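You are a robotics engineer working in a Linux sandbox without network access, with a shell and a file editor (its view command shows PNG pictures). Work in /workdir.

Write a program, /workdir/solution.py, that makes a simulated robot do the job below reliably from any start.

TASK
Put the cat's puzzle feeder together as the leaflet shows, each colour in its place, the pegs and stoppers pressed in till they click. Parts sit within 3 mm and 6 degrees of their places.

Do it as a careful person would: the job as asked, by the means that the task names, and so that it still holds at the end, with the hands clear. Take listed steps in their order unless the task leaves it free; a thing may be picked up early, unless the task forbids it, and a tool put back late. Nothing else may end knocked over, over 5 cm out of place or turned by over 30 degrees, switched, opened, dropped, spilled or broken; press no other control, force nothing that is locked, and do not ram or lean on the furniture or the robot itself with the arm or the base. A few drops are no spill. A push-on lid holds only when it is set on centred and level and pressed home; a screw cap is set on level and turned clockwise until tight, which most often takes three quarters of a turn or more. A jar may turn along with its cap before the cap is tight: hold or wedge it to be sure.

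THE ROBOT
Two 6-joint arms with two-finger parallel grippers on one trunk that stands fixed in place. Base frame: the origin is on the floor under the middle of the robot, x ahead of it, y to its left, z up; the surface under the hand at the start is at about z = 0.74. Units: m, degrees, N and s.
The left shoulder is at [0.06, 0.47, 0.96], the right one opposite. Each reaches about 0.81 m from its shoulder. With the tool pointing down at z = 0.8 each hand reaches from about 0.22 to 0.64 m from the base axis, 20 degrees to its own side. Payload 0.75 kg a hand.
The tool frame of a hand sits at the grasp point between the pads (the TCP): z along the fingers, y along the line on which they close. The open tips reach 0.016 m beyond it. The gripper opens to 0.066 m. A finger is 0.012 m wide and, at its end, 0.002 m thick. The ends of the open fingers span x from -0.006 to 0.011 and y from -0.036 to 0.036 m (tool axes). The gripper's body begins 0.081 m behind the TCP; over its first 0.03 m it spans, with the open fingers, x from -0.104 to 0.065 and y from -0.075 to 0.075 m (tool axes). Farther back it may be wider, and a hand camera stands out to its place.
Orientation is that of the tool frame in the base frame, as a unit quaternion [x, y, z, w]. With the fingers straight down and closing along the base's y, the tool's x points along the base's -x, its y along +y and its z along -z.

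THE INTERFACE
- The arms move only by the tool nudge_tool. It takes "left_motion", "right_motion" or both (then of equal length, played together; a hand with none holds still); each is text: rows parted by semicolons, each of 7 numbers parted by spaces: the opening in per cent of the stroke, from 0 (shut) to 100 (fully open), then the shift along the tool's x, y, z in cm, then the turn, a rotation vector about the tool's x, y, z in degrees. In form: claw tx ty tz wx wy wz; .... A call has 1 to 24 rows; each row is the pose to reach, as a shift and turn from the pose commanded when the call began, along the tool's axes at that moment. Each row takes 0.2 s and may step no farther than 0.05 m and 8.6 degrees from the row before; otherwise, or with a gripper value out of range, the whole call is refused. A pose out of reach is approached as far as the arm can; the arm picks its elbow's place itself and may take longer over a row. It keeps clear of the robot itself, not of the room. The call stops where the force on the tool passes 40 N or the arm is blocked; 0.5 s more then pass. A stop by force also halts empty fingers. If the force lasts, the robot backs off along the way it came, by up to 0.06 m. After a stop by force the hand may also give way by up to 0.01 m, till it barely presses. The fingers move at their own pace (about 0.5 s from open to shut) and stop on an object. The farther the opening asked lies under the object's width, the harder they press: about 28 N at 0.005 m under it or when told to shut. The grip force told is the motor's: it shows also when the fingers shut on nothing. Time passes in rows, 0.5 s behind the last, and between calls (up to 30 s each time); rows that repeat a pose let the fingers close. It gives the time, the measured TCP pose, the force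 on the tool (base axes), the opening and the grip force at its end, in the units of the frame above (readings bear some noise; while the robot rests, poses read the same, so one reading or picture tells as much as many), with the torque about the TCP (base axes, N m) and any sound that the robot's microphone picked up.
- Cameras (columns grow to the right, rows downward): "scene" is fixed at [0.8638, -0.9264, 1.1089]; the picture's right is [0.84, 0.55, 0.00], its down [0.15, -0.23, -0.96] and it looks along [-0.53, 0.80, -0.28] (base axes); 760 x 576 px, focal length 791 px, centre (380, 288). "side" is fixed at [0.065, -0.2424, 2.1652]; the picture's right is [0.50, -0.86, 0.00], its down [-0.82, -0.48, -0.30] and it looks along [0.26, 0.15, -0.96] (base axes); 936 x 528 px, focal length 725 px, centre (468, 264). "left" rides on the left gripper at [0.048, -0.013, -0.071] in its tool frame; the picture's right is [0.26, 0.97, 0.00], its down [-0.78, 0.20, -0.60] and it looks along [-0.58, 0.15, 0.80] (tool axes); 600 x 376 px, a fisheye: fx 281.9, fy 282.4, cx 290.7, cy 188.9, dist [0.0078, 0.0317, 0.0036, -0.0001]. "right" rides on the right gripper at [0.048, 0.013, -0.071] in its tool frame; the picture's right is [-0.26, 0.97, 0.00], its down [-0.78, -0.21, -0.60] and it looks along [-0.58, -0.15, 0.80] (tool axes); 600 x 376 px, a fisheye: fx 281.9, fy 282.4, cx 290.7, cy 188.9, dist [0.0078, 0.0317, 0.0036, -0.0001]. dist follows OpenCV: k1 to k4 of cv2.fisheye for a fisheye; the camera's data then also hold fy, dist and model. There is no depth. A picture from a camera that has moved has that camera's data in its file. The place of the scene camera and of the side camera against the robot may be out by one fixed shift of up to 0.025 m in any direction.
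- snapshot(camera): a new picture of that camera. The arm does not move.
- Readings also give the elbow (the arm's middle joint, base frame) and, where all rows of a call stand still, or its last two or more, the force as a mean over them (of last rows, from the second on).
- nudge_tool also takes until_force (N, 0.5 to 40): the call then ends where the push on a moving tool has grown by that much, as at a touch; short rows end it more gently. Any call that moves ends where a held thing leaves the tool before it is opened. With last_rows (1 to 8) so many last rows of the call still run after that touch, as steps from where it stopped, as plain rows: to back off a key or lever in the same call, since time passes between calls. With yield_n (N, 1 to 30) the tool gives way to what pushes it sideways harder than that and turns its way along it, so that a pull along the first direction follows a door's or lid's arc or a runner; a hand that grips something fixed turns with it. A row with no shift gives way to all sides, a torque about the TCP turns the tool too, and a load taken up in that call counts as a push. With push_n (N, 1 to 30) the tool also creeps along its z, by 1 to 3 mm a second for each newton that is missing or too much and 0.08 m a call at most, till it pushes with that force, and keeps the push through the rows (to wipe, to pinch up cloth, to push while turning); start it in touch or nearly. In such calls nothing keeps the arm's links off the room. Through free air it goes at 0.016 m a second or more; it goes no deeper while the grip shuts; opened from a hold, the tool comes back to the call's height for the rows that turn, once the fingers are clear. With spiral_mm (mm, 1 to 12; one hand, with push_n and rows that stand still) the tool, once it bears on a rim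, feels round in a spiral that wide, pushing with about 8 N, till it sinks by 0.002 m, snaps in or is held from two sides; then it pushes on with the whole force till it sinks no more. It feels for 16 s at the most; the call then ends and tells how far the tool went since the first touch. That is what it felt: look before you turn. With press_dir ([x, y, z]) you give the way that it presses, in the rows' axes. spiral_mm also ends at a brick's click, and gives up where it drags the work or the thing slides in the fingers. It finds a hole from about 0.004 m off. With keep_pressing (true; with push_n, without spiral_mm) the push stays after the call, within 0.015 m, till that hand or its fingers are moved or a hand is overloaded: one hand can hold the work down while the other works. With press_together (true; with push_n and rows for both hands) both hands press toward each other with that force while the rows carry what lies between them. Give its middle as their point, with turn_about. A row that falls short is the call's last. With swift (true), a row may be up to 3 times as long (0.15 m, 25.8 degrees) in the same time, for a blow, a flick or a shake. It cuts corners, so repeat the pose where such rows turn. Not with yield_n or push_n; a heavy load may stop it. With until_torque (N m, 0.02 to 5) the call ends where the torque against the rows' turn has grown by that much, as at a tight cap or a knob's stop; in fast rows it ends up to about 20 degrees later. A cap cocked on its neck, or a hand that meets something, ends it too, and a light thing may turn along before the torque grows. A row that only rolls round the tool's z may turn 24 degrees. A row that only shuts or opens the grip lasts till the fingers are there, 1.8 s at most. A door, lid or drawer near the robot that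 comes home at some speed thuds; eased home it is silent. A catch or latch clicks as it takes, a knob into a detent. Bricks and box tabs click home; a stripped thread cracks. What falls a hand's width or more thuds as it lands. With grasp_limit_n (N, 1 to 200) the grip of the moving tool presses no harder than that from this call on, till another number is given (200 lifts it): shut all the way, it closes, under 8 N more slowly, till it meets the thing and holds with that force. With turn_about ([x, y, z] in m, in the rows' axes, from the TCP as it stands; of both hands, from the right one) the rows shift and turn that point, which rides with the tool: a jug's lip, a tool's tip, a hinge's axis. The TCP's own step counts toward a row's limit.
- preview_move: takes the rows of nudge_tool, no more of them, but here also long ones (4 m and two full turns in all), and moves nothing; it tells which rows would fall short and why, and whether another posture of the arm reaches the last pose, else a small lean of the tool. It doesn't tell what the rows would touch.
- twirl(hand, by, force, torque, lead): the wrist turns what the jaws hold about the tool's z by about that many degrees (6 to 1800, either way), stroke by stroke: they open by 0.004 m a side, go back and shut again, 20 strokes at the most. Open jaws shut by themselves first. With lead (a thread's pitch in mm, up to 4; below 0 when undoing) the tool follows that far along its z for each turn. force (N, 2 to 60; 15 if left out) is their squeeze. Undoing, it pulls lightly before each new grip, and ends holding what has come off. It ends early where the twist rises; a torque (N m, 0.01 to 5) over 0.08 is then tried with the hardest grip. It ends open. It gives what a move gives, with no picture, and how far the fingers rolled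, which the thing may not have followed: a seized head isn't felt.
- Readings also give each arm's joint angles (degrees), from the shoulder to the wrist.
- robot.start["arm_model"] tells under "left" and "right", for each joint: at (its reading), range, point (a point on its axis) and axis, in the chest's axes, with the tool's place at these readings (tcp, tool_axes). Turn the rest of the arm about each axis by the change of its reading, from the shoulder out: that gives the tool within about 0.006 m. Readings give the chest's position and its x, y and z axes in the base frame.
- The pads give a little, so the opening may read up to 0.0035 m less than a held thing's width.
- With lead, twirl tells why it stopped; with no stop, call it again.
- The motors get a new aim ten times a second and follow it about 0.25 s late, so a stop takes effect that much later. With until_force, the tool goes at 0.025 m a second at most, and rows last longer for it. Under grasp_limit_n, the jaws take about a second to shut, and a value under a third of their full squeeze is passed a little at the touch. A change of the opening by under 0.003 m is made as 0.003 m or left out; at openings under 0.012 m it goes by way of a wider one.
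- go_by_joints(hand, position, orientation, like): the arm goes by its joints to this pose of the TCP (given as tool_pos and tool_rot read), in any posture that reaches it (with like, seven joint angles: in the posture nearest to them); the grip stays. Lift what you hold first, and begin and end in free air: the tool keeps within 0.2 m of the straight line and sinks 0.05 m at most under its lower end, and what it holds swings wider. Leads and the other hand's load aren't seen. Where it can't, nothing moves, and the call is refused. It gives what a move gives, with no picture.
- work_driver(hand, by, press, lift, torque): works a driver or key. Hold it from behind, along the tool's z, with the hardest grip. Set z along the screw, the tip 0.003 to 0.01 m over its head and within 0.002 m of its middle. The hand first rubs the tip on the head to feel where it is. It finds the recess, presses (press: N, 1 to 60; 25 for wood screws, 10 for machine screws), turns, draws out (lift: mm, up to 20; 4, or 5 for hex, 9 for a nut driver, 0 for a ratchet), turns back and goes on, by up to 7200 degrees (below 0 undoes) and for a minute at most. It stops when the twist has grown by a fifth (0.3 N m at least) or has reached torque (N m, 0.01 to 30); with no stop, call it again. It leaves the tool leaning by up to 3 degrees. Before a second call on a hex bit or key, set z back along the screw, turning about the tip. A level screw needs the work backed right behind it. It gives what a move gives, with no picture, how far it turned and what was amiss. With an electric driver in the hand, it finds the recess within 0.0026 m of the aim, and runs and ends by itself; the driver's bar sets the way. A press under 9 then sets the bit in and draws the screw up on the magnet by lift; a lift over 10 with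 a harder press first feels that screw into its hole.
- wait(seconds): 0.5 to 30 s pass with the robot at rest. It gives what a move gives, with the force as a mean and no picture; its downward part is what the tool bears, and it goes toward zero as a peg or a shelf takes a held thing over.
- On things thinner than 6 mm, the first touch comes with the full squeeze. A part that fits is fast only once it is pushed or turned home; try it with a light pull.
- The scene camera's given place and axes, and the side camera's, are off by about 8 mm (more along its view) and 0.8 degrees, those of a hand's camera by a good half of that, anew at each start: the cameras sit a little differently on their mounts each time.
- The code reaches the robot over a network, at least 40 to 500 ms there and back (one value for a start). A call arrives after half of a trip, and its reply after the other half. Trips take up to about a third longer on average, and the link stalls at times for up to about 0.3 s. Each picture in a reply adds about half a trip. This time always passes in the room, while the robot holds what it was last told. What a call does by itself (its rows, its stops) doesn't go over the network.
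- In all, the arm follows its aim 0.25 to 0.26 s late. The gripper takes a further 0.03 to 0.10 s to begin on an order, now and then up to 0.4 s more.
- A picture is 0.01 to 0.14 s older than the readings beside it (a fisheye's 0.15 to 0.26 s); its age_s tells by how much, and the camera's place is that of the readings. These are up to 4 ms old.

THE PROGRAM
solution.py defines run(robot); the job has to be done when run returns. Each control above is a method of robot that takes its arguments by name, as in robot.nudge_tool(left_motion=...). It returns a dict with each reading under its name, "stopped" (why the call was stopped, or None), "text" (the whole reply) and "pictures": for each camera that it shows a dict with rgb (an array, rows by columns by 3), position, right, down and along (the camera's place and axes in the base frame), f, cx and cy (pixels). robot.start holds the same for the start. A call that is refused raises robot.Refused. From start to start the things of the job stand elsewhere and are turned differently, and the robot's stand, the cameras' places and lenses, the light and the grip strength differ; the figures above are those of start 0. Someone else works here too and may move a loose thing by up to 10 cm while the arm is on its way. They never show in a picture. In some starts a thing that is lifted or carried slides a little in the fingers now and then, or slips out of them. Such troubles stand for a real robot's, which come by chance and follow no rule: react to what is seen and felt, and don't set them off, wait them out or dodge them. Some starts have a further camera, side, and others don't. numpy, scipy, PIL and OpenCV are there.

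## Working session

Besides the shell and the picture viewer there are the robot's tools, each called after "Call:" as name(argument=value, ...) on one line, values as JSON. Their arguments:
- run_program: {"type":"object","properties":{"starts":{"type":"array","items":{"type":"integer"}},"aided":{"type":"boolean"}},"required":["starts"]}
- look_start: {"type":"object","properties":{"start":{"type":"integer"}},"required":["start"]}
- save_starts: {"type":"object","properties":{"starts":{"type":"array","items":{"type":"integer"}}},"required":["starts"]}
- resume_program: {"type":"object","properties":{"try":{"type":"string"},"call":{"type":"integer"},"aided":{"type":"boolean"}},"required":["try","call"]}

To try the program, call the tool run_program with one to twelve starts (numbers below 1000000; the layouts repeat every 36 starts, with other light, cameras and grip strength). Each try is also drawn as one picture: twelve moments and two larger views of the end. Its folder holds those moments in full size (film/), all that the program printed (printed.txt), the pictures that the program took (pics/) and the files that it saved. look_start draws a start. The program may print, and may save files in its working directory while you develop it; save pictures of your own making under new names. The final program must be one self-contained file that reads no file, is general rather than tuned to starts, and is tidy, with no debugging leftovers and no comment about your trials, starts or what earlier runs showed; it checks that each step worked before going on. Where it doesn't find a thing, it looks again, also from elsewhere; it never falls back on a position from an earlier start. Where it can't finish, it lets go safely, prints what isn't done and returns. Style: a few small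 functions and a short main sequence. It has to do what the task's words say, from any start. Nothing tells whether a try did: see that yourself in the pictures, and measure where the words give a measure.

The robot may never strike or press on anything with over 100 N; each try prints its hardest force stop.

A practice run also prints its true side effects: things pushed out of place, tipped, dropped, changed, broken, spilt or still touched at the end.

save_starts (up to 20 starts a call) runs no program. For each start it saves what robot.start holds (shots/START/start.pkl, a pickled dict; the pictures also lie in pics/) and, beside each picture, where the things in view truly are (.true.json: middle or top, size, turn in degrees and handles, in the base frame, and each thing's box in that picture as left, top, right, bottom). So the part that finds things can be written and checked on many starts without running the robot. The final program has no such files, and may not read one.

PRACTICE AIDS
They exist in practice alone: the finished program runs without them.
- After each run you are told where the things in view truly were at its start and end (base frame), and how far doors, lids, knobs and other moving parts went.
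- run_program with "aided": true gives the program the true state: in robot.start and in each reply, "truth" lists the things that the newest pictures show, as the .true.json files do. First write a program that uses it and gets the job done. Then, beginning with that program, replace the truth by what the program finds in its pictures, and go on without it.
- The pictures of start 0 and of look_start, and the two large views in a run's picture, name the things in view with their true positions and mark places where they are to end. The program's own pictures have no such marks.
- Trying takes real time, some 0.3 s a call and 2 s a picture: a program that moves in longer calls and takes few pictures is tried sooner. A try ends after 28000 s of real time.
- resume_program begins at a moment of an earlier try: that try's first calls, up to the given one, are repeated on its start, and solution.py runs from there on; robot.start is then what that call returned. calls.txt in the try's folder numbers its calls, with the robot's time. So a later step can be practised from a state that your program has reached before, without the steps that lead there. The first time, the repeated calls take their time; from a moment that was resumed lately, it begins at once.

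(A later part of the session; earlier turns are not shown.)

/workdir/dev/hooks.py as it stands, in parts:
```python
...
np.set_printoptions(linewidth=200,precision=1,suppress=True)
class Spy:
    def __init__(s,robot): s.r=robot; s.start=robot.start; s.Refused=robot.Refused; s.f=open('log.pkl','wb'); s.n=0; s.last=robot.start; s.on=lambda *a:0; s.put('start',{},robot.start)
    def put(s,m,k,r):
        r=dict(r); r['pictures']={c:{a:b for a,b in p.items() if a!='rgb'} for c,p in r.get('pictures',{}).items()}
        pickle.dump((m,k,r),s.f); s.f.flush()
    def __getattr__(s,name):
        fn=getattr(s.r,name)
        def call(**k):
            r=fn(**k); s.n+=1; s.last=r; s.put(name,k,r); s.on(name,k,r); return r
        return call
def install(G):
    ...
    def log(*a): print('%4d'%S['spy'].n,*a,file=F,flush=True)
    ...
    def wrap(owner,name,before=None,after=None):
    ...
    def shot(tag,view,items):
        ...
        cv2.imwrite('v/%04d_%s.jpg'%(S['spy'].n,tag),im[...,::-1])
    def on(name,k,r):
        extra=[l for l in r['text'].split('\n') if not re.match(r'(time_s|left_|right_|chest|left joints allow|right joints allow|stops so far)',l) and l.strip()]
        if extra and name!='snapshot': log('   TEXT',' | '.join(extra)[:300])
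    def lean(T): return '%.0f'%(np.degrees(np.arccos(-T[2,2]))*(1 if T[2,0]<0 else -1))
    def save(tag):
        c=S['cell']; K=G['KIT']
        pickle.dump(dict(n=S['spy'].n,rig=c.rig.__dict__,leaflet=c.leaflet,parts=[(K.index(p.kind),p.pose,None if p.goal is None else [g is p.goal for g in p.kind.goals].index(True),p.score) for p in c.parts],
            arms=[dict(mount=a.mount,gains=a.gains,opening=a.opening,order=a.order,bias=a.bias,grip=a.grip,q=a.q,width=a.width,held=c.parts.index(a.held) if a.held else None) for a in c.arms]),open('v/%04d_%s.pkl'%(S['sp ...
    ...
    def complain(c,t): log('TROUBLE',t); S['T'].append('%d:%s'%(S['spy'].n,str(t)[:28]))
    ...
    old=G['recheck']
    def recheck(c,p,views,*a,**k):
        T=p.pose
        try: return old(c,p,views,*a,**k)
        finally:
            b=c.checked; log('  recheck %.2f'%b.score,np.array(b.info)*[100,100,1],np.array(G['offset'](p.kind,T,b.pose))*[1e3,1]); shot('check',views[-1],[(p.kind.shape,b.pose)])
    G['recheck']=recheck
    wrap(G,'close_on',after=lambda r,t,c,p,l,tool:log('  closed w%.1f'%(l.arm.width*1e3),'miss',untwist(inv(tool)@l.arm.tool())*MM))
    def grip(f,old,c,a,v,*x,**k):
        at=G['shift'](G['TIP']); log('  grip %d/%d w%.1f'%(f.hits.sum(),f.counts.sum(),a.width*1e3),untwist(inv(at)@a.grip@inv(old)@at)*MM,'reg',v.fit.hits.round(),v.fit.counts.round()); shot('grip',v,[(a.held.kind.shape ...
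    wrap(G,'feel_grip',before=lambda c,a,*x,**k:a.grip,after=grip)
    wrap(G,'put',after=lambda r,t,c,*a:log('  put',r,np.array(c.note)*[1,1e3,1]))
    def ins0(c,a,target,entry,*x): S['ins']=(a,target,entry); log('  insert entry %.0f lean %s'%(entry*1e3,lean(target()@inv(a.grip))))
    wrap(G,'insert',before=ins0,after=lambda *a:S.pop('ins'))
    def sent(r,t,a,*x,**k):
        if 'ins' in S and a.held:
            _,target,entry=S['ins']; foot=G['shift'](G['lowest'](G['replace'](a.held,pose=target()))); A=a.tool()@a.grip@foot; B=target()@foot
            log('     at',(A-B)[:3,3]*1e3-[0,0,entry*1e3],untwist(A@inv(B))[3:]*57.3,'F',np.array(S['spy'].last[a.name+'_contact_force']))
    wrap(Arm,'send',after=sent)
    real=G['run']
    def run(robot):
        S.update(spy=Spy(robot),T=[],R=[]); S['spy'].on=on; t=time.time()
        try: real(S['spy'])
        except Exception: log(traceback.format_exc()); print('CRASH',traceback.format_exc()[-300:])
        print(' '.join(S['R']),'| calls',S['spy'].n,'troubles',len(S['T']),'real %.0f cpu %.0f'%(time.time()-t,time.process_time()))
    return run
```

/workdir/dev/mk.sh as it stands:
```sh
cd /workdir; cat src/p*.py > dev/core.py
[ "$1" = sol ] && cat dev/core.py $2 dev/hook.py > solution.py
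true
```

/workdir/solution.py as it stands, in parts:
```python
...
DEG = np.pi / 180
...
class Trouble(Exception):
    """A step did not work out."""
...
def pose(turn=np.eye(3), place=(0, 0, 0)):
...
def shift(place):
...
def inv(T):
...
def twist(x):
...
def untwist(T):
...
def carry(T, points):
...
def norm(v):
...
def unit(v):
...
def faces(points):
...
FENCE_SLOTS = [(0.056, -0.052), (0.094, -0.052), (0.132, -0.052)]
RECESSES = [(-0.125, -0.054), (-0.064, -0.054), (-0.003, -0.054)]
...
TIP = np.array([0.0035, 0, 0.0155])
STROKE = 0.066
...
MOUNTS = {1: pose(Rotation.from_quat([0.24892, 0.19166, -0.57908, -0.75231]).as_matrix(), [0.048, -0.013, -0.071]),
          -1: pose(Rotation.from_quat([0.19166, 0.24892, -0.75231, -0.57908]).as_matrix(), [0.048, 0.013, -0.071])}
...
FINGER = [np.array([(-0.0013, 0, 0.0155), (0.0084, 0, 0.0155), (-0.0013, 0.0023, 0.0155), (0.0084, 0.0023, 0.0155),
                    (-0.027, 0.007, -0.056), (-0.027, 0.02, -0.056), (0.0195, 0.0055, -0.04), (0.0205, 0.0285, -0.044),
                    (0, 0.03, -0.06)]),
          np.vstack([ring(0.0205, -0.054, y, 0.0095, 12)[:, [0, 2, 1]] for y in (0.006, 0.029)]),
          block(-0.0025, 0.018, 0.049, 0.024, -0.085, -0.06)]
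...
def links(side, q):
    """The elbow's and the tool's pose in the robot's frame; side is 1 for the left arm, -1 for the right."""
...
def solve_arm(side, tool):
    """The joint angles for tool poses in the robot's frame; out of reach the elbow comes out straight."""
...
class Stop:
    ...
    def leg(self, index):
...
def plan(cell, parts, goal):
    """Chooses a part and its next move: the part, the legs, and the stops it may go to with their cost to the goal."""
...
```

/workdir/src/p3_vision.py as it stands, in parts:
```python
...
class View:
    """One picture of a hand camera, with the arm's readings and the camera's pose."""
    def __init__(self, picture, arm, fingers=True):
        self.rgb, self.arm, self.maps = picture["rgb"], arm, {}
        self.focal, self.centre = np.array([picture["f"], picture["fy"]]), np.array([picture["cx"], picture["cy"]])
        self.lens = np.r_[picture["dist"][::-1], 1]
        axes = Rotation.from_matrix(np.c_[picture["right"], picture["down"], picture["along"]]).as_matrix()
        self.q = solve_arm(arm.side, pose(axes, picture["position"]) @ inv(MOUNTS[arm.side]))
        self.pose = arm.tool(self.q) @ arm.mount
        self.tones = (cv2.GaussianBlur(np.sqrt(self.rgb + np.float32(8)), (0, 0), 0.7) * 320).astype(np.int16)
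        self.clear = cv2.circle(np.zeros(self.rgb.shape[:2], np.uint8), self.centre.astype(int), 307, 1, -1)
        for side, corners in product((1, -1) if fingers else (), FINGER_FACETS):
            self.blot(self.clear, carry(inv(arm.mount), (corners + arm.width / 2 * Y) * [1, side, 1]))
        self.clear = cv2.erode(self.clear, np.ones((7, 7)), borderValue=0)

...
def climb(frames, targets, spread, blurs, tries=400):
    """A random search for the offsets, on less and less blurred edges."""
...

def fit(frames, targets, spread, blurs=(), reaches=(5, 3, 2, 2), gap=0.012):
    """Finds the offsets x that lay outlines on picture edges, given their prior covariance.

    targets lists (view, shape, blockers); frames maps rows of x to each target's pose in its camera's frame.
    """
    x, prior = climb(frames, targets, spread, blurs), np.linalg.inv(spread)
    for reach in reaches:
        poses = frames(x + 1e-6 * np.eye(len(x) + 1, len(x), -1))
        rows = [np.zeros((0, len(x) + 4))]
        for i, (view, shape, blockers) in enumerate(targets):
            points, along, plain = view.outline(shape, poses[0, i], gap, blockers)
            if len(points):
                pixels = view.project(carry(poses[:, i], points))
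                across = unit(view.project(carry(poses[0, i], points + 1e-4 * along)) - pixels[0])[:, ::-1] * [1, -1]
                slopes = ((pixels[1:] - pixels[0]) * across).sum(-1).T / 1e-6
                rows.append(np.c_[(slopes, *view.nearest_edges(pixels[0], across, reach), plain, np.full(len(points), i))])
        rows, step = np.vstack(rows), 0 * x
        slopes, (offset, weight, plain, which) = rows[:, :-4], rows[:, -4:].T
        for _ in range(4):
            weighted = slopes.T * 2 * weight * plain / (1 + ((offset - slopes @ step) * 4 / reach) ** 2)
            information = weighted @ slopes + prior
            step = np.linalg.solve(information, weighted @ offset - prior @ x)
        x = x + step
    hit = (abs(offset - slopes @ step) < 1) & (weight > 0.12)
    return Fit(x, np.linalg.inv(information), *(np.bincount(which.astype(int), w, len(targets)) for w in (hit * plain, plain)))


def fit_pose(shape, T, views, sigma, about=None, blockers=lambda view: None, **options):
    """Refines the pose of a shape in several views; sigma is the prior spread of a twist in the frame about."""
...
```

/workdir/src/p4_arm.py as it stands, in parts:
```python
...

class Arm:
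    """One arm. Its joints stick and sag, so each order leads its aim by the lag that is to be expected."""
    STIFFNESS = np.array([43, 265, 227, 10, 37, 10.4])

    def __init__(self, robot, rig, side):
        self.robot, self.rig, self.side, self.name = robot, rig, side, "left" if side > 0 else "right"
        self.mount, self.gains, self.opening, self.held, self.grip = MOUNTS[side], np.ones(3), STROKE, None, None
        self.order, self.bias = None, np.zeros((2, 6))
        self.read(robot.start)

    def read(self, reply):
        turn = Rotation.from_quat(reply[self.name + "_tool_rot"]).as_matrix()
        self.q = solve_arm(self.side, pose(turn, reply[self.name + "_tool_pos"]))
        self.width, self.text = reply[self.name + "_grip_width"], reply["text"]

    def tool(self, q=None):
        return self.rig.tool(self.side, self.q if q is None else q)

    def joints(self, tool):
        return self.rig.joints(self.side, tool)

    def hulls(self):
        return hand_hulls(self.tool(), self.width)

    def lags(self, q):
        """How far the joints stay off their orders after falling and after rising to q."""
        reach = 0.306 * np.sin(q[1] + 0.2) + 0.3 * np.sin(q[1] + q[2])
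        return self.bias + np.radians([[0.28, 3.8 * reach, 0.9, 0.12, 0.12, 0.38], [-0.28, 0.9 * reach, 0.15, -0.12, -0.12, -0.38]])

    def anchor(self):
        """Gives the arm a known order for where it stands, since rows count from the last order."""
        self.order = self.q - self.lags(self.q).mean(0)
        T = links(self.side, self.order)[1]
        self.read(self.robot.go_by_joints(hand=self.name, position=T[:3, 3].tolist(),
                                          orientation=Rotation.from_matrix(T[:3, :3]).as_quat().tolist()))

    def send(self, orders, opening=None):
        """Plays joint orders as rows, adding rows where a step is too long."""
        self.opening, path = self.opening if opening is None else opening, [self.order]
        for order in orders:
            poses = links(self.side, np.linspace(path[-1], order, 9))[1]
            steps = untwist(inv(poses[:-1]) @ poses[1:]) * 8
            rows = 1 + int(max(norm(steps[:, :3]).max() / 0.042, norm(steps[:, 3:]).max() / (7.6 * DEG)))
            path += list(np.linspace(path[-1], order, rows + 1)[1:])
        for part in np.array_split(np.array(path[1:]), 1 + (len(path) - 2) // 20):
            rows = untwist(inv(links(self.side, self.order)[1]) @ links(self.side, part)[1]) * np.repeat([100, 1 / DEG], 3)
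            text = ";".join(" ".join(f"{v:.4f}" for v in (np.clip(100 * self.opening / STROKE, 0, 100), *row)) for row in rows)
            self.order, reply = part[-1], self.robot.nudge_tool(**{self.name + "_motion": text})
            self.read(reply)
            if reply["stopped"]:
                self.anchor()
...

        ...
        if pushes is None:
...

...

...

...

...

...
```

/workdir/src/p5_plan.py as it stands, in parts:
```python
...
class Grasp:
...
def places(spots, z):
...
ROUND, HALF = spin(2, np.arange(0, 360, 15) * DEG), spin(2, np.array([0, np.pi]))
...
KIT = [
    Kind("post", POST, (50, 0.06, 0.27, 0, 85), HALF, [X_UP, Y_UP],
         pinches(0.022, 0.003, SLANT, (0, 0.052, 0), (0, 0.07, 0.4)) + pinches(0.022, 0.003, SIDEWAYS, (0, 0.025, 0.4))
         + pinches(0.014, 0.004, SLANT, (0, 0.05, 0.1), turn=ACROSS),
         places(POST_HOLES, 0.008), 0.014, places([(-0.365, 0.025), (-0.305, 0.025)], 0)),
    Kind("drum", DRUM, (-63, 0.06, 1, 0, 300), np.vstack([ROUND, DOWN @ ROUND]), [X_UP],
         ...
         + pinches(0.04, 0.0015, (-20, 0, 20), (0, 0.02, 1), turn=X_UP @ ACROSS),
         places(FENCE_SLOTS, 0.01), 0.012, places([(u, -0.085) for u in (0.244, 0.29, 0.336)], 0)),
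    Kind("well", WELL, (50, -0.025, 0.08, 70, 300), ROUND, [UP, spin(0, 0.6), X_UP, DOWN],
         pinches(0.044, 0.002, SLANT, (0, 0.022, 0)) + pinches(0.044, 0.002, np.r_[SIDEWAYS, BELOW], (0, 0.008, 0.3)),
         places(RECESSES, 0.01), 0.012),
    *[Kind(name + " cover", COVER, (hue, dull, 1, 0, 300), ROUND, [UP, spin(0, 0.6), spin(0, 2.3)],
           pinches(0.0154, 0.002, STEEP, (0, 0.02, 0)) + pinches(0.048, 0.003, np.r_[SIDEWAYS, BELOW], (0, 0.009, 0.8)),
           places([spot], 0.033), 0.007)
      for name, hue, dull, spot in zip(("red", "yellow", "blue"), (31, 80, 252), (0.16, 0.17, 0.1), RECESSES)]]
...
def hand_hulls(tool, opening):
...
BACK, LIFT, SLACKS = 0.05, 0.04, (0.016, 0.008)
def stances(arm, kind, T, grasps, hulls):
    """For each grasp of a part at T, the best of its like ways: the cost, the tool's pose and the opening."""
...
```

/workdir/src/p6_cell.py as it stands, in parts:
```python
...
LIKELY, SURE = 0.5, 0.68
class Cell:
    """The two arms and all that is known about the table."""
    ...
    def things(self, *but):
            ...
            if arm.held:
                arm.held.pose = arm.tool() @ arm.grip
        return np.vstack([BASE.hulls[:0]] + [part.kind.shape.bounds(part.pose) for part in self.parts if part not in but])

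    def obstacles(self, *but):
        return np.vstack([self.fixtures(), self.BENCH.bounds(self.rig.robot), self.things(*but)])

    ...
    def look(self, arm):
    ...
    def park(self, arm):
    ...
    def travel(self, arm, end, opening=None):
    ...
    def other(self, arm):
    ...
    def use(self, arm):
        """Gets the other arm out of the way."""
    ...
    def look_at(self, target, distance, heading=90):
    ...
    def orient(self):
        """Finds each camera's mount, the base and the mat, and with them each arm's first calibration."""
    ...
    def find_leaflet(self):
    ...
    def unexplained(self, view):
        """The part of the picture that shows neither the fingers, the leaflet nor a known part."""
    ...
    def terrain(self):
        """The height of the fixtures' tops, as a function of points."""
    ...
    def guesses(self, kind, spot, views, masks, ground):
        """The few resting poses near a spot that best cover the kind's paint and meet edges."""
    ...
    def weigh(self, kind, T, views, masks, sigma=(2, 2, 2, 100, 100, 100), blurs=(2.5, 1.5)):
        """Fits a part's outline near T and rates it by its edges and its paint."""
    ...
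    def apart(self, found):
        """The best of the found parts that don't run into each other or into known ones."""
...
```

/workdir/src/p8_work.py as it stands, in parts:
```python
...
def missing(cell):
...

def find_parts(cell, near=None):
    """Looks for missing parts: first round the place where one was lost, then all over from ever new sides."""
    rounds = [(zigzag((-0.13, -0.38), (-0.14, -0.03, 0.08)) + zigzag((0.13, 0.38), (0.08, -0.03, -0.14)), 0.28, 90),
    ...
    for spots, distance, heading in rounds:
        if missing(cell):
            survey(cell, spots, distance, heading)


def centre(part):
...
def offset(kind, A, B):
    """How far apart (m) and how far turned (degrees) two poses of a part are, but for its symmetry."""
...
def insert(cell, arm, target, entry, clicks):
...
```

```bash
cd /workdir; python - <<'E'
p='src/p4_arm.py'; s=open(p).read()
a=s.index("class Arm:")
s=s[:a]+'''class Arm:
    """One arm. Its joints stick and sag, so each order leads its aim by the lag that is to be expected."""
    STIFFNESS = np.array([43, 265, 227, 10, 37, 10.4])
    STILL = np.radians([0.02, 0.08, 0.08, 0.05, 0.05, 0.1])

    def __init__(self, robot, rig, side):
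        self.robot, self.rig, self.side, self.name = robot, rig, side, "left" if side > 0 else "right"
        self.mount, self.gains, self.opening = MOUNTS[side], np.ones(3), STROKE
        self.held = self.grip = self.first_grip = self.order = None
        self.bias, self.sounds = np.zeros((2, 6)), ""
        self.read(robot.start)

    def read(self, reply):
        turn = Rotation.from_quat(reply[self.name + "_tool_rot"]).as_matrix()
        self.q = solve_arm(self.side, pose(turn, reply[self.name + "_tool_pos"]))
        self.width = reply[self.name + "_grip_width"]
        self.sounds += "".join(line for line in reply["text"].splitlines() if line.startswith("heard"))

    def tool(self, q=None):
        return self.rig.tool(self.side, self.q if q is None else q)

    def joints(self, tool):
        return self.rig.joints(self.side, tool)

    def hulls(self):
        return hand_hulls(self.tool(), self.width)

    def lags(self, q):
        """How far the joints stay off their orders after falling and after rising to q."""
        reach = 0.306 * np.sin(q[1] + 0.2) + 0.3 * np.sin(q[1] + q[2])
        return self.bias + np.radians([[0.28, 3.8 * reach, 0.9, 0.12, 0.25, 0.33], [-0.28, 0.85 * reach, 0.1, -0.12, 0.05, -0.33]])

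    def lag(self, q, way, before):
        return np.where(abs(way) < self.STILL, before, np.where(way > 0, *self.lags(q)[::-1]))

    def call(self, control, **arguments):
        try:
            reply = control(**arguments)
        except self.robot.Refused as refusal:
            raise Trouble(str(refusal))
        self.read(reply)
        return reply["stopped"]

    def go(self, order):
        """Gives the joints one order. This lands more exactly than rows do."""
        T = links(self.side, order)[1]
        stopped = self.call(self.robot.go_by_joints, hand=self.name, position=T[:3, 3].tolist(),
                            orientation=Rotation.from_matrix(T[:3, :3]).as_quat().tolist(), like=np.insert(order / DEG, 2, 0).tolist())
        self.order = order
        return stopped

    def anchor(self):
        """Gives the arm a known order for where it stands, since rows count from the last order."""
        self.go(self.q - self.lags(self.q).mean(0))

    def unless(self, stopped):
        if stopped:
            self.anchor()
            raise Trouble(stopped)

    def send(self, orders, opening=None):
        """Plays joint orders as rows, adding rows where a step is too long."""
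        self.opening, path = self.opening if opening is None else opening, [self.order]
        for order in orders:
            poses = links(self.side, np.linspace(path[-1], order, 9))[1]
            steps = untwist(inv(poses[:-1]) @ poses[1:]) * 8
            rows = 1 + int(max(norm(steps[:, :3]).max() / 0.044, norm(steps[:, 3:]).max() / (7.8 * DEG)))
            path += list(np.linspace(path[-1], order, rows + 1)[1:])
        for part in np.array_split(np.array(path[1:]), 1 + (len(path) - 2) // 24):
            rows = untwist(inv(links(self.side, self.order)[1]) @ links(self.side, part)[1]) * np.repeat([100, 1 / DEG], 3)
            text = ";".join(" ".join(f"{v:.4f}" for v in (np.clip(100 * self.opening / STROKE, 0, 100), *row)) for row in rows)
            stopped, self.order = self.call(self.robot.nudge_tool, **{self.name + "_motion": text}), part[-1]
            self.unless(stopped)

    def follow(self, path, opening=None):
        """Moves through joint readings, after taking up the joints' play."""
        lag = self.lag(self.q, path[0] - self.q, self.q - self.order)
        orders = [self.q - lag]
        for here, q in zip([self.q, *path], path):
            lag = self.lag(q, q - here, lag)
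            orders.append(q - lag)
        self.send(orders + orders[-1:], opening)

    def glide(self, tool):
        """Moves the tool in a straight line."""
        start = self.tool()
        path = self.joints(start @ twist(np.linspace(0, 1, 4)[1:, None] * untwist(inv(start) @ tool)))
        self.follow(self.near(path))

    def near(self, q):
        if abs(q - self.q).max() > 60 * DEG:
            raise Trouble("the arm can't go straight there")
        return q

    def step(self, tool, force=np.zeros(3), at=TIP):
        """A short move to a pose, at which a point of the tool is to press with the force."""
        q = self.near(self.joints(tool))
        points = carry(self.tool(q + 1e-6 * np.eye(7, 6, -1)), at[None])[:, 0]
        q = q + (points[1:] - points[0]) / 1e-6 @ force / self.STIFFNESS
        self.unless(self.go(q - self.lag(q, q - self.q, self.q - self.order)))

    def creep(self, tool, at=TIP):
        """A short move in free air, which teaches the lags. Returns how far a point of the tool is off sideways."""
        way = self.joints(tool) - self.q
        self.step(tool)
        error = np.clip(self.q - self.joints(tool), -0.5 * DEG, 0.5 * DEG) * [way < -self.STILL, way > self.STILL]
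        self.bias = np.clip(self.bias + [0.4, 0.5, 0.5, 0.15, 0.3, 0.15] * error, -0.6 * DEG, 0.6 * DEG)
        return norm(self.miss(tool, at)[:2])

    def miss(self, tool, at=TIP):
        return (carry(self.tool(), at[None]) - carry(tool, at[None]))[0]

    def squeeze(self, opening):
        self.send([self.order] * 3, opening)


'''
open(p,'w').write(s)

p='src/p3_vision.py'; s=open(p).read()
s=s.replace('''def fit(frames, targets, spread, blurs=(), reaches=(5, 3, 2, 2), gap=0.012):
    """Finds the offsets x that lay outlines on picture edges, given their prior covariance.
''','''def fit(frames, targets, spread, blurs=(), reaches=(5, 3, 2, 2), gap=0.012, trust=1.0):
    """Finds the offsets x that lay outlines on picture edges, given their prior covariance and the trust in an edge point.
''').replace("climb(frames, targets, spread, blurs), np.linalg.inv(spread)","climb(frames, targets, spread, blurs), np.linalg.inv(spread) / trust")
s=s.replace('''        self.rgb, self.arm, self.maps = picture["rgb"], arm, {}''','''        self.picture, self.rgb, self.arm, self.maps = picture, picture["rgb"], arm, {}''')
open(p,'w').write(s)

p='src/p5_plan.py'; s=open(p).read()
s=s.replace("places(FENCE_SLOTS, 0.01), 0.012","places(FENCE_SLOTS, 0.008), 0.014").replace("places(RECESSES, 0.01), 0.012","places(RECESSES, 0.008), 0.014").replace("places([spot], 0.033), 0.007","places([spot], 0.031), 0.007")
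open(p,'w').write(s)

p='src/p6_cell.py'; s=open(p).read()
s=s.replace('''                arm.held.pose = arm.tool() @ arm.grip
''','''                arm.held.pose = arm.tool() @ arm.grip
        for part in self.parts:
            if part.goal is not None:
                part.pose = self.rig.base @ part.goal
''')
open(p,'w').write(s)

p='src/p8_work.py'; s=open(p).read()
a=s.index("def recheck(")
s=s[:a]+'''def laid_flat(cell, kind, T):
    """The pose in which a part would rest squarely on what is under it, if T is near to one."""
    homes = [home for home in kind.racks + [cell.rig.base @ goal for goal in kind.goals] if np.less(offset(kind, home, T), (0.003, 6)).all()]
    ups = np.vstack([Z, -Z, X, -X, Y, -Y] if kind.turns is HALF else [Z, -Z, unit(T[2, :3] * [1, 1, 0])]) @ T[:3, :3].T
    lean, middle = np.cross(ups[ups[:, 2].argmax()], Z), shift(carry(T, kind.shape.middle[None])[0])
    flat = middle @ twist([0, 0, 0, *lean]) @ inv(middle) @ T
    rim = carry(flat, kind.shape.points)
    rise = homes[0][2, 3] - flat[2, 3] if homes else (cell.terrain()(rim) - rim[:, 2]).max()
    return shift(rise * Z) @ flat if norm(lean) < 0.11 and abs(rise) < 0.003 else None


def recheck(cell, part, views):
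    """Refits a resting part in fresh views and tries other poses near it. Returns whether it shows."""
    kind = part.kind
    cell.parts.remove(part)
    masks = [cell.unexplained(view) for view in views]
    best = cell.weigh(kind, part.pose, views, masks, (2, 2, 1, 50, 50, 70), (3.5, 2.5, 1.5))
    if best.score < 0.75:
        others = [cell.weigh(kind, T, views, masks) for T in cell.guesses(kind, centre(part), views, masks, cell.terrain())]
        best = max([best] + cell.apart(others), key=lambda one: one.score + 0.06 * (one is best))
    flat = laid_flat(cell, kind, best.pose)
    if flat is not None:
        flat = cell.weigh(kind, flat, views, masks, (1, 1, 0.08, 1.5, 1.5, 30), ())
        best = flat if flat.score > best.score - 0.08 else best
    cell.checked = best
    cell.parts.append(part)
    if best.score > LIKELY:
        part.pose, part.score = best.pose, best.score
    return best.score > LIKELY


def make_sure(cell, part, view):
    """Rechecks a part in this view, else from farther off. One that doesn't show is forgotten."""
    views = [view]
    if not recheck(cell, part, views):
        views = [view for view in (cell.look_at(centre(part), 0.19, heading) for heading in (45, 135)) if view] or views
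        if not recheck(cell, part, views):
            forget(cell, part, views)


def forget(cell, part, views=()):
    cell.parts.remove(part)
    cell.views, cell.lost_at = list(views), centre(part)
    raise Trouble(f"the {part.kind.name} isn't where it was")


# ---------------------------------------------------------------- handling

def feel_grip(cell, arm, view):
    """Measures how the held part lies in the fingers: near to how it was taken, unless it has plainly slid."""
    bare, shape = View(view.picture, arm, False), arm.held.kind.shape
    bare.pose, planes = arm.mount, faces(FINGER[0]) @ shift(-arm.width / 2 * Y)
    fingers = np.array([planes, planes * [1, -1, 1, 1]]) @ arm.mount
    (T, found), (slid, other) = (
        fit_pose(shape, arm.first_grip, [bare], np.array(sigma) * 1e-3, shift(TIP), lambda _: fingers, blurs=blurs, gap=0.008, trust=trust)
        for sigma, blurs, trust in (((0.7, 0.3, 0.7, 15, 20, 15), (2.5, 1.5), 0.1), ((3, 0.5, 3, 40, 150, 40), (6, 4, 2.5, 1.5), 0.02)))
    cell.slid = other.share - found.share
    if other.share > found.share + 0.1:
        arm.first_grip, T, found = slid, slid, other
    arm.grip = T
    return found


def close_on(cell, part, leg, tool):
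    """Goes in from the stand-off and shuts the fingers on the part."""
    arm = leg.arm
    arm.creep(tool @ shift(-0.02 * Z))
    arm.creep(tool @ shift(-0.006 * Z))
    arm.step(tool)
    grip = inv(arm.tool()) @ part.pose
    arm.squeeze(0)
    if not -0.004 < arm.width - leg.grasp.width < 0.002:
        let_go(arm, leg.opening)
        part.failures += 1
        raise Trouble(f"the fingers missed the {part.kind.name}")
    arm.grip = arm.first_grip = shift(-(grip @ inv(part.pose) @ tool @ shift(TIP))[1, 3] * Y) @ grip


def take(cell, part, leg):
    arm, before = leg.arm, part.pose
    cell.use(arm)
    cell.travel(arm, arm.joints(leg.tool @ shift(-BACK * Z)), leg.opening)
    there = arm.q
    make_sure(cell, part, cell.look(arm))
    far, turned = offset(part.kind, before, part.pose)
    if far > 0.008 or turned > 20:
        raise Trouble(f"the {part.kind.name} lies otherwise")
    if arm.q is not there and abs(arm.q - there).max() > DEG:
        cell.use(arm)
        cell.travel(arm, there, leg.opening)
        cell.look(arm)
    close_on(cell, part, leg, follow_part(part, before, leg.tool))
    arm.held, part.goal, cell.views = part, None, []
    arm.glide(shift(LIFT * Z) @ arm.tool())
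    check_hold(cell, arm)


def follow_part(part, before, tool):
    """The tool's pose for a part that turned out to lie a little otherwise; round parts don't turn it about their axis."""
    middle = shift(part.kind.shape.middle)
    step = untwist(inv(before @ middle) @ part.pose @ middle)
    step[5] *= part.kind.turns is HALF
    return before @ middle @ twist(step) @ inv(before @ middle) @ tool


def check_hold(cell, arm):
    """Looks at the held part and the scene behind it."""
    if arm.width < 0.002:
        raise Trouble(f"the {arm.held.kind.name} slipped out")
    feel_grip(cell, arm, cell.look(arm))


def pass_on(cell, part, first, second):
    giver, taker, kind = first.arm, second.arm, part.kind
    cell.travel(giver, giver.joints(first.offer))
    check_hold(cell, giver)
    hulls = np.vstack([cell.obstacles(part), giver.hulls()])
    (cost,), (tool,), (opening,) = stances(taker, kind, part.pose, [second.grasp], hulls)
    if not np.isfinite(cost):
        raise Trouble(f"the {kind.name} can't be passed on")
    cell.travel(taker, taker.joints(tool @ shift(-BACK * Z)), opening)
    view, before = cell.look(taker), part.pose
    part.pose, found = fit_pose(kind.shape, before, [view], np.array([2, 2, 2, 20, 20, 20]) * 1e-3, shift(centre(part)),
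                                lambda view: giver.hulls() @ view.pose, blurs=(5, 3.5, 2.5, 1.5), gap=0.008, trust=0.1)
    cell.passed = (view, found, before)
    close_on(cell, part, replace(second, opening=opening), follow_part(part, before, tool))
    giver.held, taker.held = None, part
    let_go(giver, first.opening)
    cell.park(giver)
    check_hold(cell, taker)


def let_go(arm, opening):
    arm.squeeze(opening)
    arm.glide(arm.tool() @ shift(-BACK * Z))


class Placing:
    """Lowers a held part onto a pose, which it enters from that height above."""

    def __init__(self, cell, arm, target, entry):
        self.cell, self.arm, self.target, self.entry = cell, arm, target, entry
        corners = arm.held.kind.shape.corners
        depth = corners @ target()[2, :3]
        self.foot = corners[depth < depth.min() + 0.0015].mean(0)

    def at(self):
        return carry(self.arm.grip, self.foot[None])[0]

    def tool(self, height, aside=np.eye(4)):
        """The tool's pose with the part this high over its place, and moved aside about its foot."""
        foot = shift(carry(self.target(), self.foot[None])[0])
        return shift(height * Z) @ foot @ aside @ inv(foot) @ self.target() @ inv(self.arm.grip)

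    def height(self):
        return self.arm.miss(self.tool(0), self.at())[2]

    def line_up(self, aside=np.eye(4)):
        """Comes down to just over the rim in ever smaller steps, so that the joints keep their direction."""
        self.arm.creep(self.tool(self.entry + 0.008, aside))
        check_hold(self.cell, self.arm)
        for gap in (0.005, 0.003, 0.002, 0.0012):
            if self.arm.creep(self.tool(self.entry + gap, aside), self.at()) < 0.0005 and gap < 0.004:
                break

    def enter(self, aside):
        self.line_up(aside)
        self.arm.step(self.tool(self.entry - 0.004, aside))
        self.arm.step(self.tool(0, aside) if self.height() < self.entry - 0.002 else self.tool(self.entry - 0.007, aside))
        return self.height() < self.entry - 0.004

    def press(self, forces):
        """Presses ever harder till it clicks, and eases off."""
        self.arm.sounds = ""
        for force in forces:
            self.arm.step(self.tool(0), -force * Z, self.at())
            if "snap" in self.arm.sounds:
                break
        self.arm.step(self.tool(0.0005))
        return "snap" in self.arm.sounds


def hover(cell, arm, stops, place):
    """Carries the held part over the best stop that its grip allows. Returns the placing, the opening and whether that is the goal."""
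    part, kind, hulls = arm.held, arm.held.kind, cell.obstacles(arm.held)
    ways = [stances(arm, kind, stop.pose, [Grasp(inv(arm.grip), arm.width + 0.002)], hulls) for stop in stops]
    best = np.argmin([way[0][0] + stop.rest for way, stop in zip(ways, stops)])
    (_, (tool,), (opening,)), stop = ways[best], stops[best]
    entry = kind.entry if best == 0 or any(stop.pose is T for T in kind.racks) else 0
    turn = inv(stop.pose) @ tool @ arm.grip
    cell.travel(arm, arm.joints(shift((entry + 0.025) * Z) @ tool))
    check_hold(cell, arm)
    return Placing(cell, arm, lambda: (place() if best == 0 else stop.pose) @ turn, entry), opening, best == 0


def put(cell, arm, stops, goal):
    part, kind = arm.held, arm.held.kind
    placing, opening, final = hover(cell, arm, stops, lambda: cell.rig.base @ goal)
    if placing.entry:
        if not any(placing.enter(shift((*aside, 0))) for aside in np.array([(0, 0), (0, 0), (1, 0), (-1, 0), (0, 1), (0, -1)]) * 1e-3):
            raise Trouble(f"the {kind.name} won't go in")
        clicked = placing.press((4, 8, 12, 16) if final and kind.clicks else (2,))
    else:
        arm.creep(placing.tool(0.006))
        arm.step(placing.tool(-0.001))
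    arm.held, part.pose = None, placing.target()
    let_go(arm, opening)
    make_sure(cell, part, cell.look(arm))
    far, turned = offset(kind, placing.target(), part.pose)
    cell.note = (final, far, turned)
    if final and (clicked if kind.clicks else far < 0.003 and turned < 6):
        part.goal = goal


def recover(cell):
    for arm in cell.arms:
        if arm.held:
            cell.things()
            arm.held = None
            let_go(arm, arm.width + 0.01)


def fit_part(cell, kind, goal):
    """Brings one part of the kind to the goal."""
    for _ in range(4):
        try:
            find_parts(cell, kind)
            parts = [part for part in cell.parts if part.kind is kind and part.goal is None]
            if not parts:
                raise Trouble(f"no {kind.name} was found")
            part, legs, stops = plan(cell, parts, cell.rig.base @ goal)
            take(cell, part, legs[0])
            if legs[1:]:
                pass_on(cell, part, *legs)
            put(cell, legs[-1].arm, stops, goal)
            if part.goal is goal:
                return True
        except Trouble as trouble:
            cell.complain(trouble)
            recover(cell)
    return False


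def run(robot):
    cell = Cell(robot)
    cell.orient()
    cell.find_leaflet()
    shoulders = carry(cell.rig.robot, np.array([[0.06, 0.47, 0.96], [0.06, -0.47, 0.96]]))
    for kind in KIT:
        for goal in sorted(kind.goals, key=lambda T: -norm(shoulders - (cell.rig.base @ T)[:3, 3]).min()):
            if not fit_part(cell, kind, goal):
                print("not done:", kind.name)
    for arm in cell.arms:
        cell.park(arm)
'''
s=s.replace('''def find_parts(cell, near=None):
    """Looks for missing parts: first round the place where one was lost, then all over from ever new sides."""''','''def find_parts(cell, kind):
    """Looks for a part of the kind: first round the place where one was lost, then all over from ever new sides."""
    near, cell.lost_at = cell.lost_at, None''').replace("        if missing(cell):\n","        if not any(part.kind is kind and part.goal is None for part in cell.parts):\n")
open(p,'w').write(s)

p='dev/hooks.py'; s=open(p).read()
a=s.index("    wrap(G,'put'"); b=s.index("    real=G['run']")
s=s[:a]+'''    wrap(G,'put',after=lambda r,t,c,*a:log('  put',np.array(c.note)*[1,1e3,1]))
    wrap(G,'hover',after=lambda r,t,c,a,*x:(S.update(ins=r[0]),log('  insert entry %.0f lean %s q'%(r[0].entry*1e3,lean(r[0].tool(0))),(a.q*57.3).round())))
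    wrap(G,'let_go',before=lambda *a:S.pop('ins',0))
    def sent(r,t,a,*x,**k):
        p=S.get('ins')
        if p and p.arm is a and a.held:
            log('     at',a.miss(p.tool(p.entry),p.at())*1e3,untwist(a.tool()@inv(p.tool(0)))[3:]*57.3,'F',np.array(S['spy'].last[a.name+'_contact_force']).round())
    wrap(Arm,'go',after=sent); G['sent']=sent
    def passed(r,t,c,p,*a):
        v,f,T=c.passed; log('  passed %d/%d'%(f.hits.sum(),f.counts.sum()),f.x*MM); shot('pass',v,[(p.kind.shape,G['shift'](carry(T,p.kind.shape.middle[None])[0])@G['twist'](f.x)@G['shift'](-carry(T,p.kind.shape.middle[None])[0])@T)])
    wrap(G,'pass_on',after=passed)
'''+s[b:]
s=s.replace("f.counts.sum(),a.width*1e3),untwist(inv(at)@a.grip@inv(old)@at)*MM,'reg',v.fit.hits.round(),v.fit.counts.round())","f.counts.sum(),a.width*1e3),untwist(inv(at)@a.grip@inv(old)@at)*MM,'slid %.2f reg %d/%d'%(c.slid,v.fit.hits.sum(),v.fit.counts.sum()))")
s=s.replace("    def on(name,k,r):\n","    def on(name,k,r):\n        if time.time()-S['t']>G.get('LIMIT',1500) or os.path.exists('/tmp/stop'): raise Out()\n")
s=s.replace("class Spy:","class Out(BaseException): pass\nclass Spy:").replace("T=[],R=[]);","T=[],R=[],t=time.time());").replace("        except Exception:","        except Out: print('OUT')\n        except Exception:")
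s=s.replace("        pickle.dump(dict(n=S['spy'].n,","        pickle.dump(dict(n=S['spy'].n,")
open(p,'w').write(s)
E
cat > dev/exp1.py <<'E'


LIMIT = 1300
def run(robot):
    import os
    st = int(os.getcwd().split('start')[-1])
    cell = Cell(robot); cell.orient(); cell.find_leaflet()
    kind = KIT[(0, 5, 6)[st // 36 % 3]]; goal = kind.goals[-1 if kind is KIT[5] else 0]
    find_parts(cell, kind)
    part, legs, stops = plan(cell, [p for p in cell.parts if p.kind is kind], cell.rig.base @ goal)
    take(cell, part, legs[0]); arm = legs[0].arm
    P, opening, final = hover(cell, arm, stops, lambda: cell.rig.base @ goal)
    half = {'post': (0.0069, 0.0109), 'fence': (0.003, 0.035), 'well': (0.0155, 0.0155)}[kind.name]
    tilt = np.radians({'post': (7, 5), 'fence': (7, 3), 'well': (5, 5)}[kind.name]); back = np.array({'post': (1.5, 1.5), 'fence': (1, 2), 'well': (1.5, 1.5)}[kind.name]) * 1e-3
    def straight(o):
        return P.enter(shift(o))
    def spiral(o):
        P.line_up(shift(o)); d = -arm.tool()[2, :3]
        stopped = arm.call(robot.nudge_tool, **{arm.name + '_motion': '0 0 0 0 0 0 0;0 0 0 0 0 0 0'}, push_n=4, spiral_mm=4, press_dir=d.tolist())
        arm.anchor(); return P.height() < P.entry - 0.004
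    def tilted(o):
        c = np.array([*half, 0]); s = np.array([*back, 0])
        def A(k, off): return shift(o + off + c) @ twist([0, 0, 0, -k * tilt[1], k * tilt[0], 0]) @ shift(-c)
        P.line_up(A(1, -s))
        arm.step(P.tool(P.entry - 0.003, A(1, -s)))
        push = np.array([0.8, 0.8, -0.5])
        arm.step(P.tool(P.entry - 0.003, A(1, 0.3 * s)), push, P.at())
        arm.step(P.tool(P.entry - 0.004, A(0, 0.3 * s)), push, P.at())
        arm.step(P.tool(P.entry - 0.007, A(0, 0 * s)))
        return P.height() < P.entry - 0.004
    offs = [(0, 0), (.8, 0), (-.8, 0), (0, .8), (0, -.8), (1.6, 0), (-1.6, 0), (0, 1.6), (0, -1.6)]
    for f, some in ((straight, offs + offs[:1]), (tilted, offs[:1] + offs[5:]), (spiral, offs[5:])):
        out = ''
        for o in some:
            log('--', f.__name__, o)
            try: ok = f(np.array([*o, 0]) * 1e-3)
            except Trouble as t: log('TROUBLE', t); ok = False
            log('   ->', ok); out += '+' if ok else '-'
            arm.glide(shift((P.entry + 0.012 - P.height()) * Z) @ arm.tool()); check_hold(cell, arm)
        print(kind.name, f.__name__, out)
E
sh dev/mk.sh sol dev/exp1.py; python -c "
import ast;ast.parse(open('solution.py').read())"; pip list 2>/dev/null | grep -i -E 'flake|lint'
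```

```text
(no output)
```

```bash
cd /workdir; ls; ls src dev runs; wc -l src/*.py
```

```text
dev
mont.py
pics
runs
shots
solution.py
src
start0
dev:
D.pkl
D2.pkl
__pycache__
ba.py
cal.pkl
core.py
det.sh
exp1.py
fake.py
hook.py
hooks.py
kin.py
mk.sh
probe6.py
probe7.py
probe8.py
probe9.py
s1.py
s2.py
s3.py
s4.py
s5.py
s6.py
s7.py
s8.py
s9.py
sheet.py
show.py
spy.py
t1.py
t2.py
t3.py
t4.py
t5.py
t6.py
t7.py
t8.py
t9.py
tools.py
u1.py
u2.py
u3.py
u4.py
u5.py
u6.py
u7.py
u8.py
u9.py
v1.py
v2.py
v3.py
vis.py
w1.py
w2.py
w3.py
w4.py
w5.py
w6.py
w7.py
w8.py

runs:
003_start0
004_start0
004_start16
004_start24
004_start3
005_start17
005_start24
005_start25
005_start3
005_start33
005_start8
006_start36
006_start37
006_start39
006_start41
006_start51
006_start52
006_start56
006_start58
006_start60
006_start64
006_start66
006_start71
007_start100
007_start72
007_start73
007_start75
007_start80
007_start96
008_start72
008_start80
009_start72
009_start75
010_start72
011_start72
012_start72

src:
p1_geometry.py
p2_models.py
p3_vision.py
p4_arm.py
p5_plan.py
p6_cell.py
p7_route.py
p8_work.py
  173 src/p1_geometry.py
  104 src/p2_models.py
  184 src/p3_vision.py
  177 src/p4_arm.py
  148 src/p5_plan.py
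  229 src/p6_cell.py
   79 src/p7_route.py
  307 src/p8_work.py
 1401 total
```

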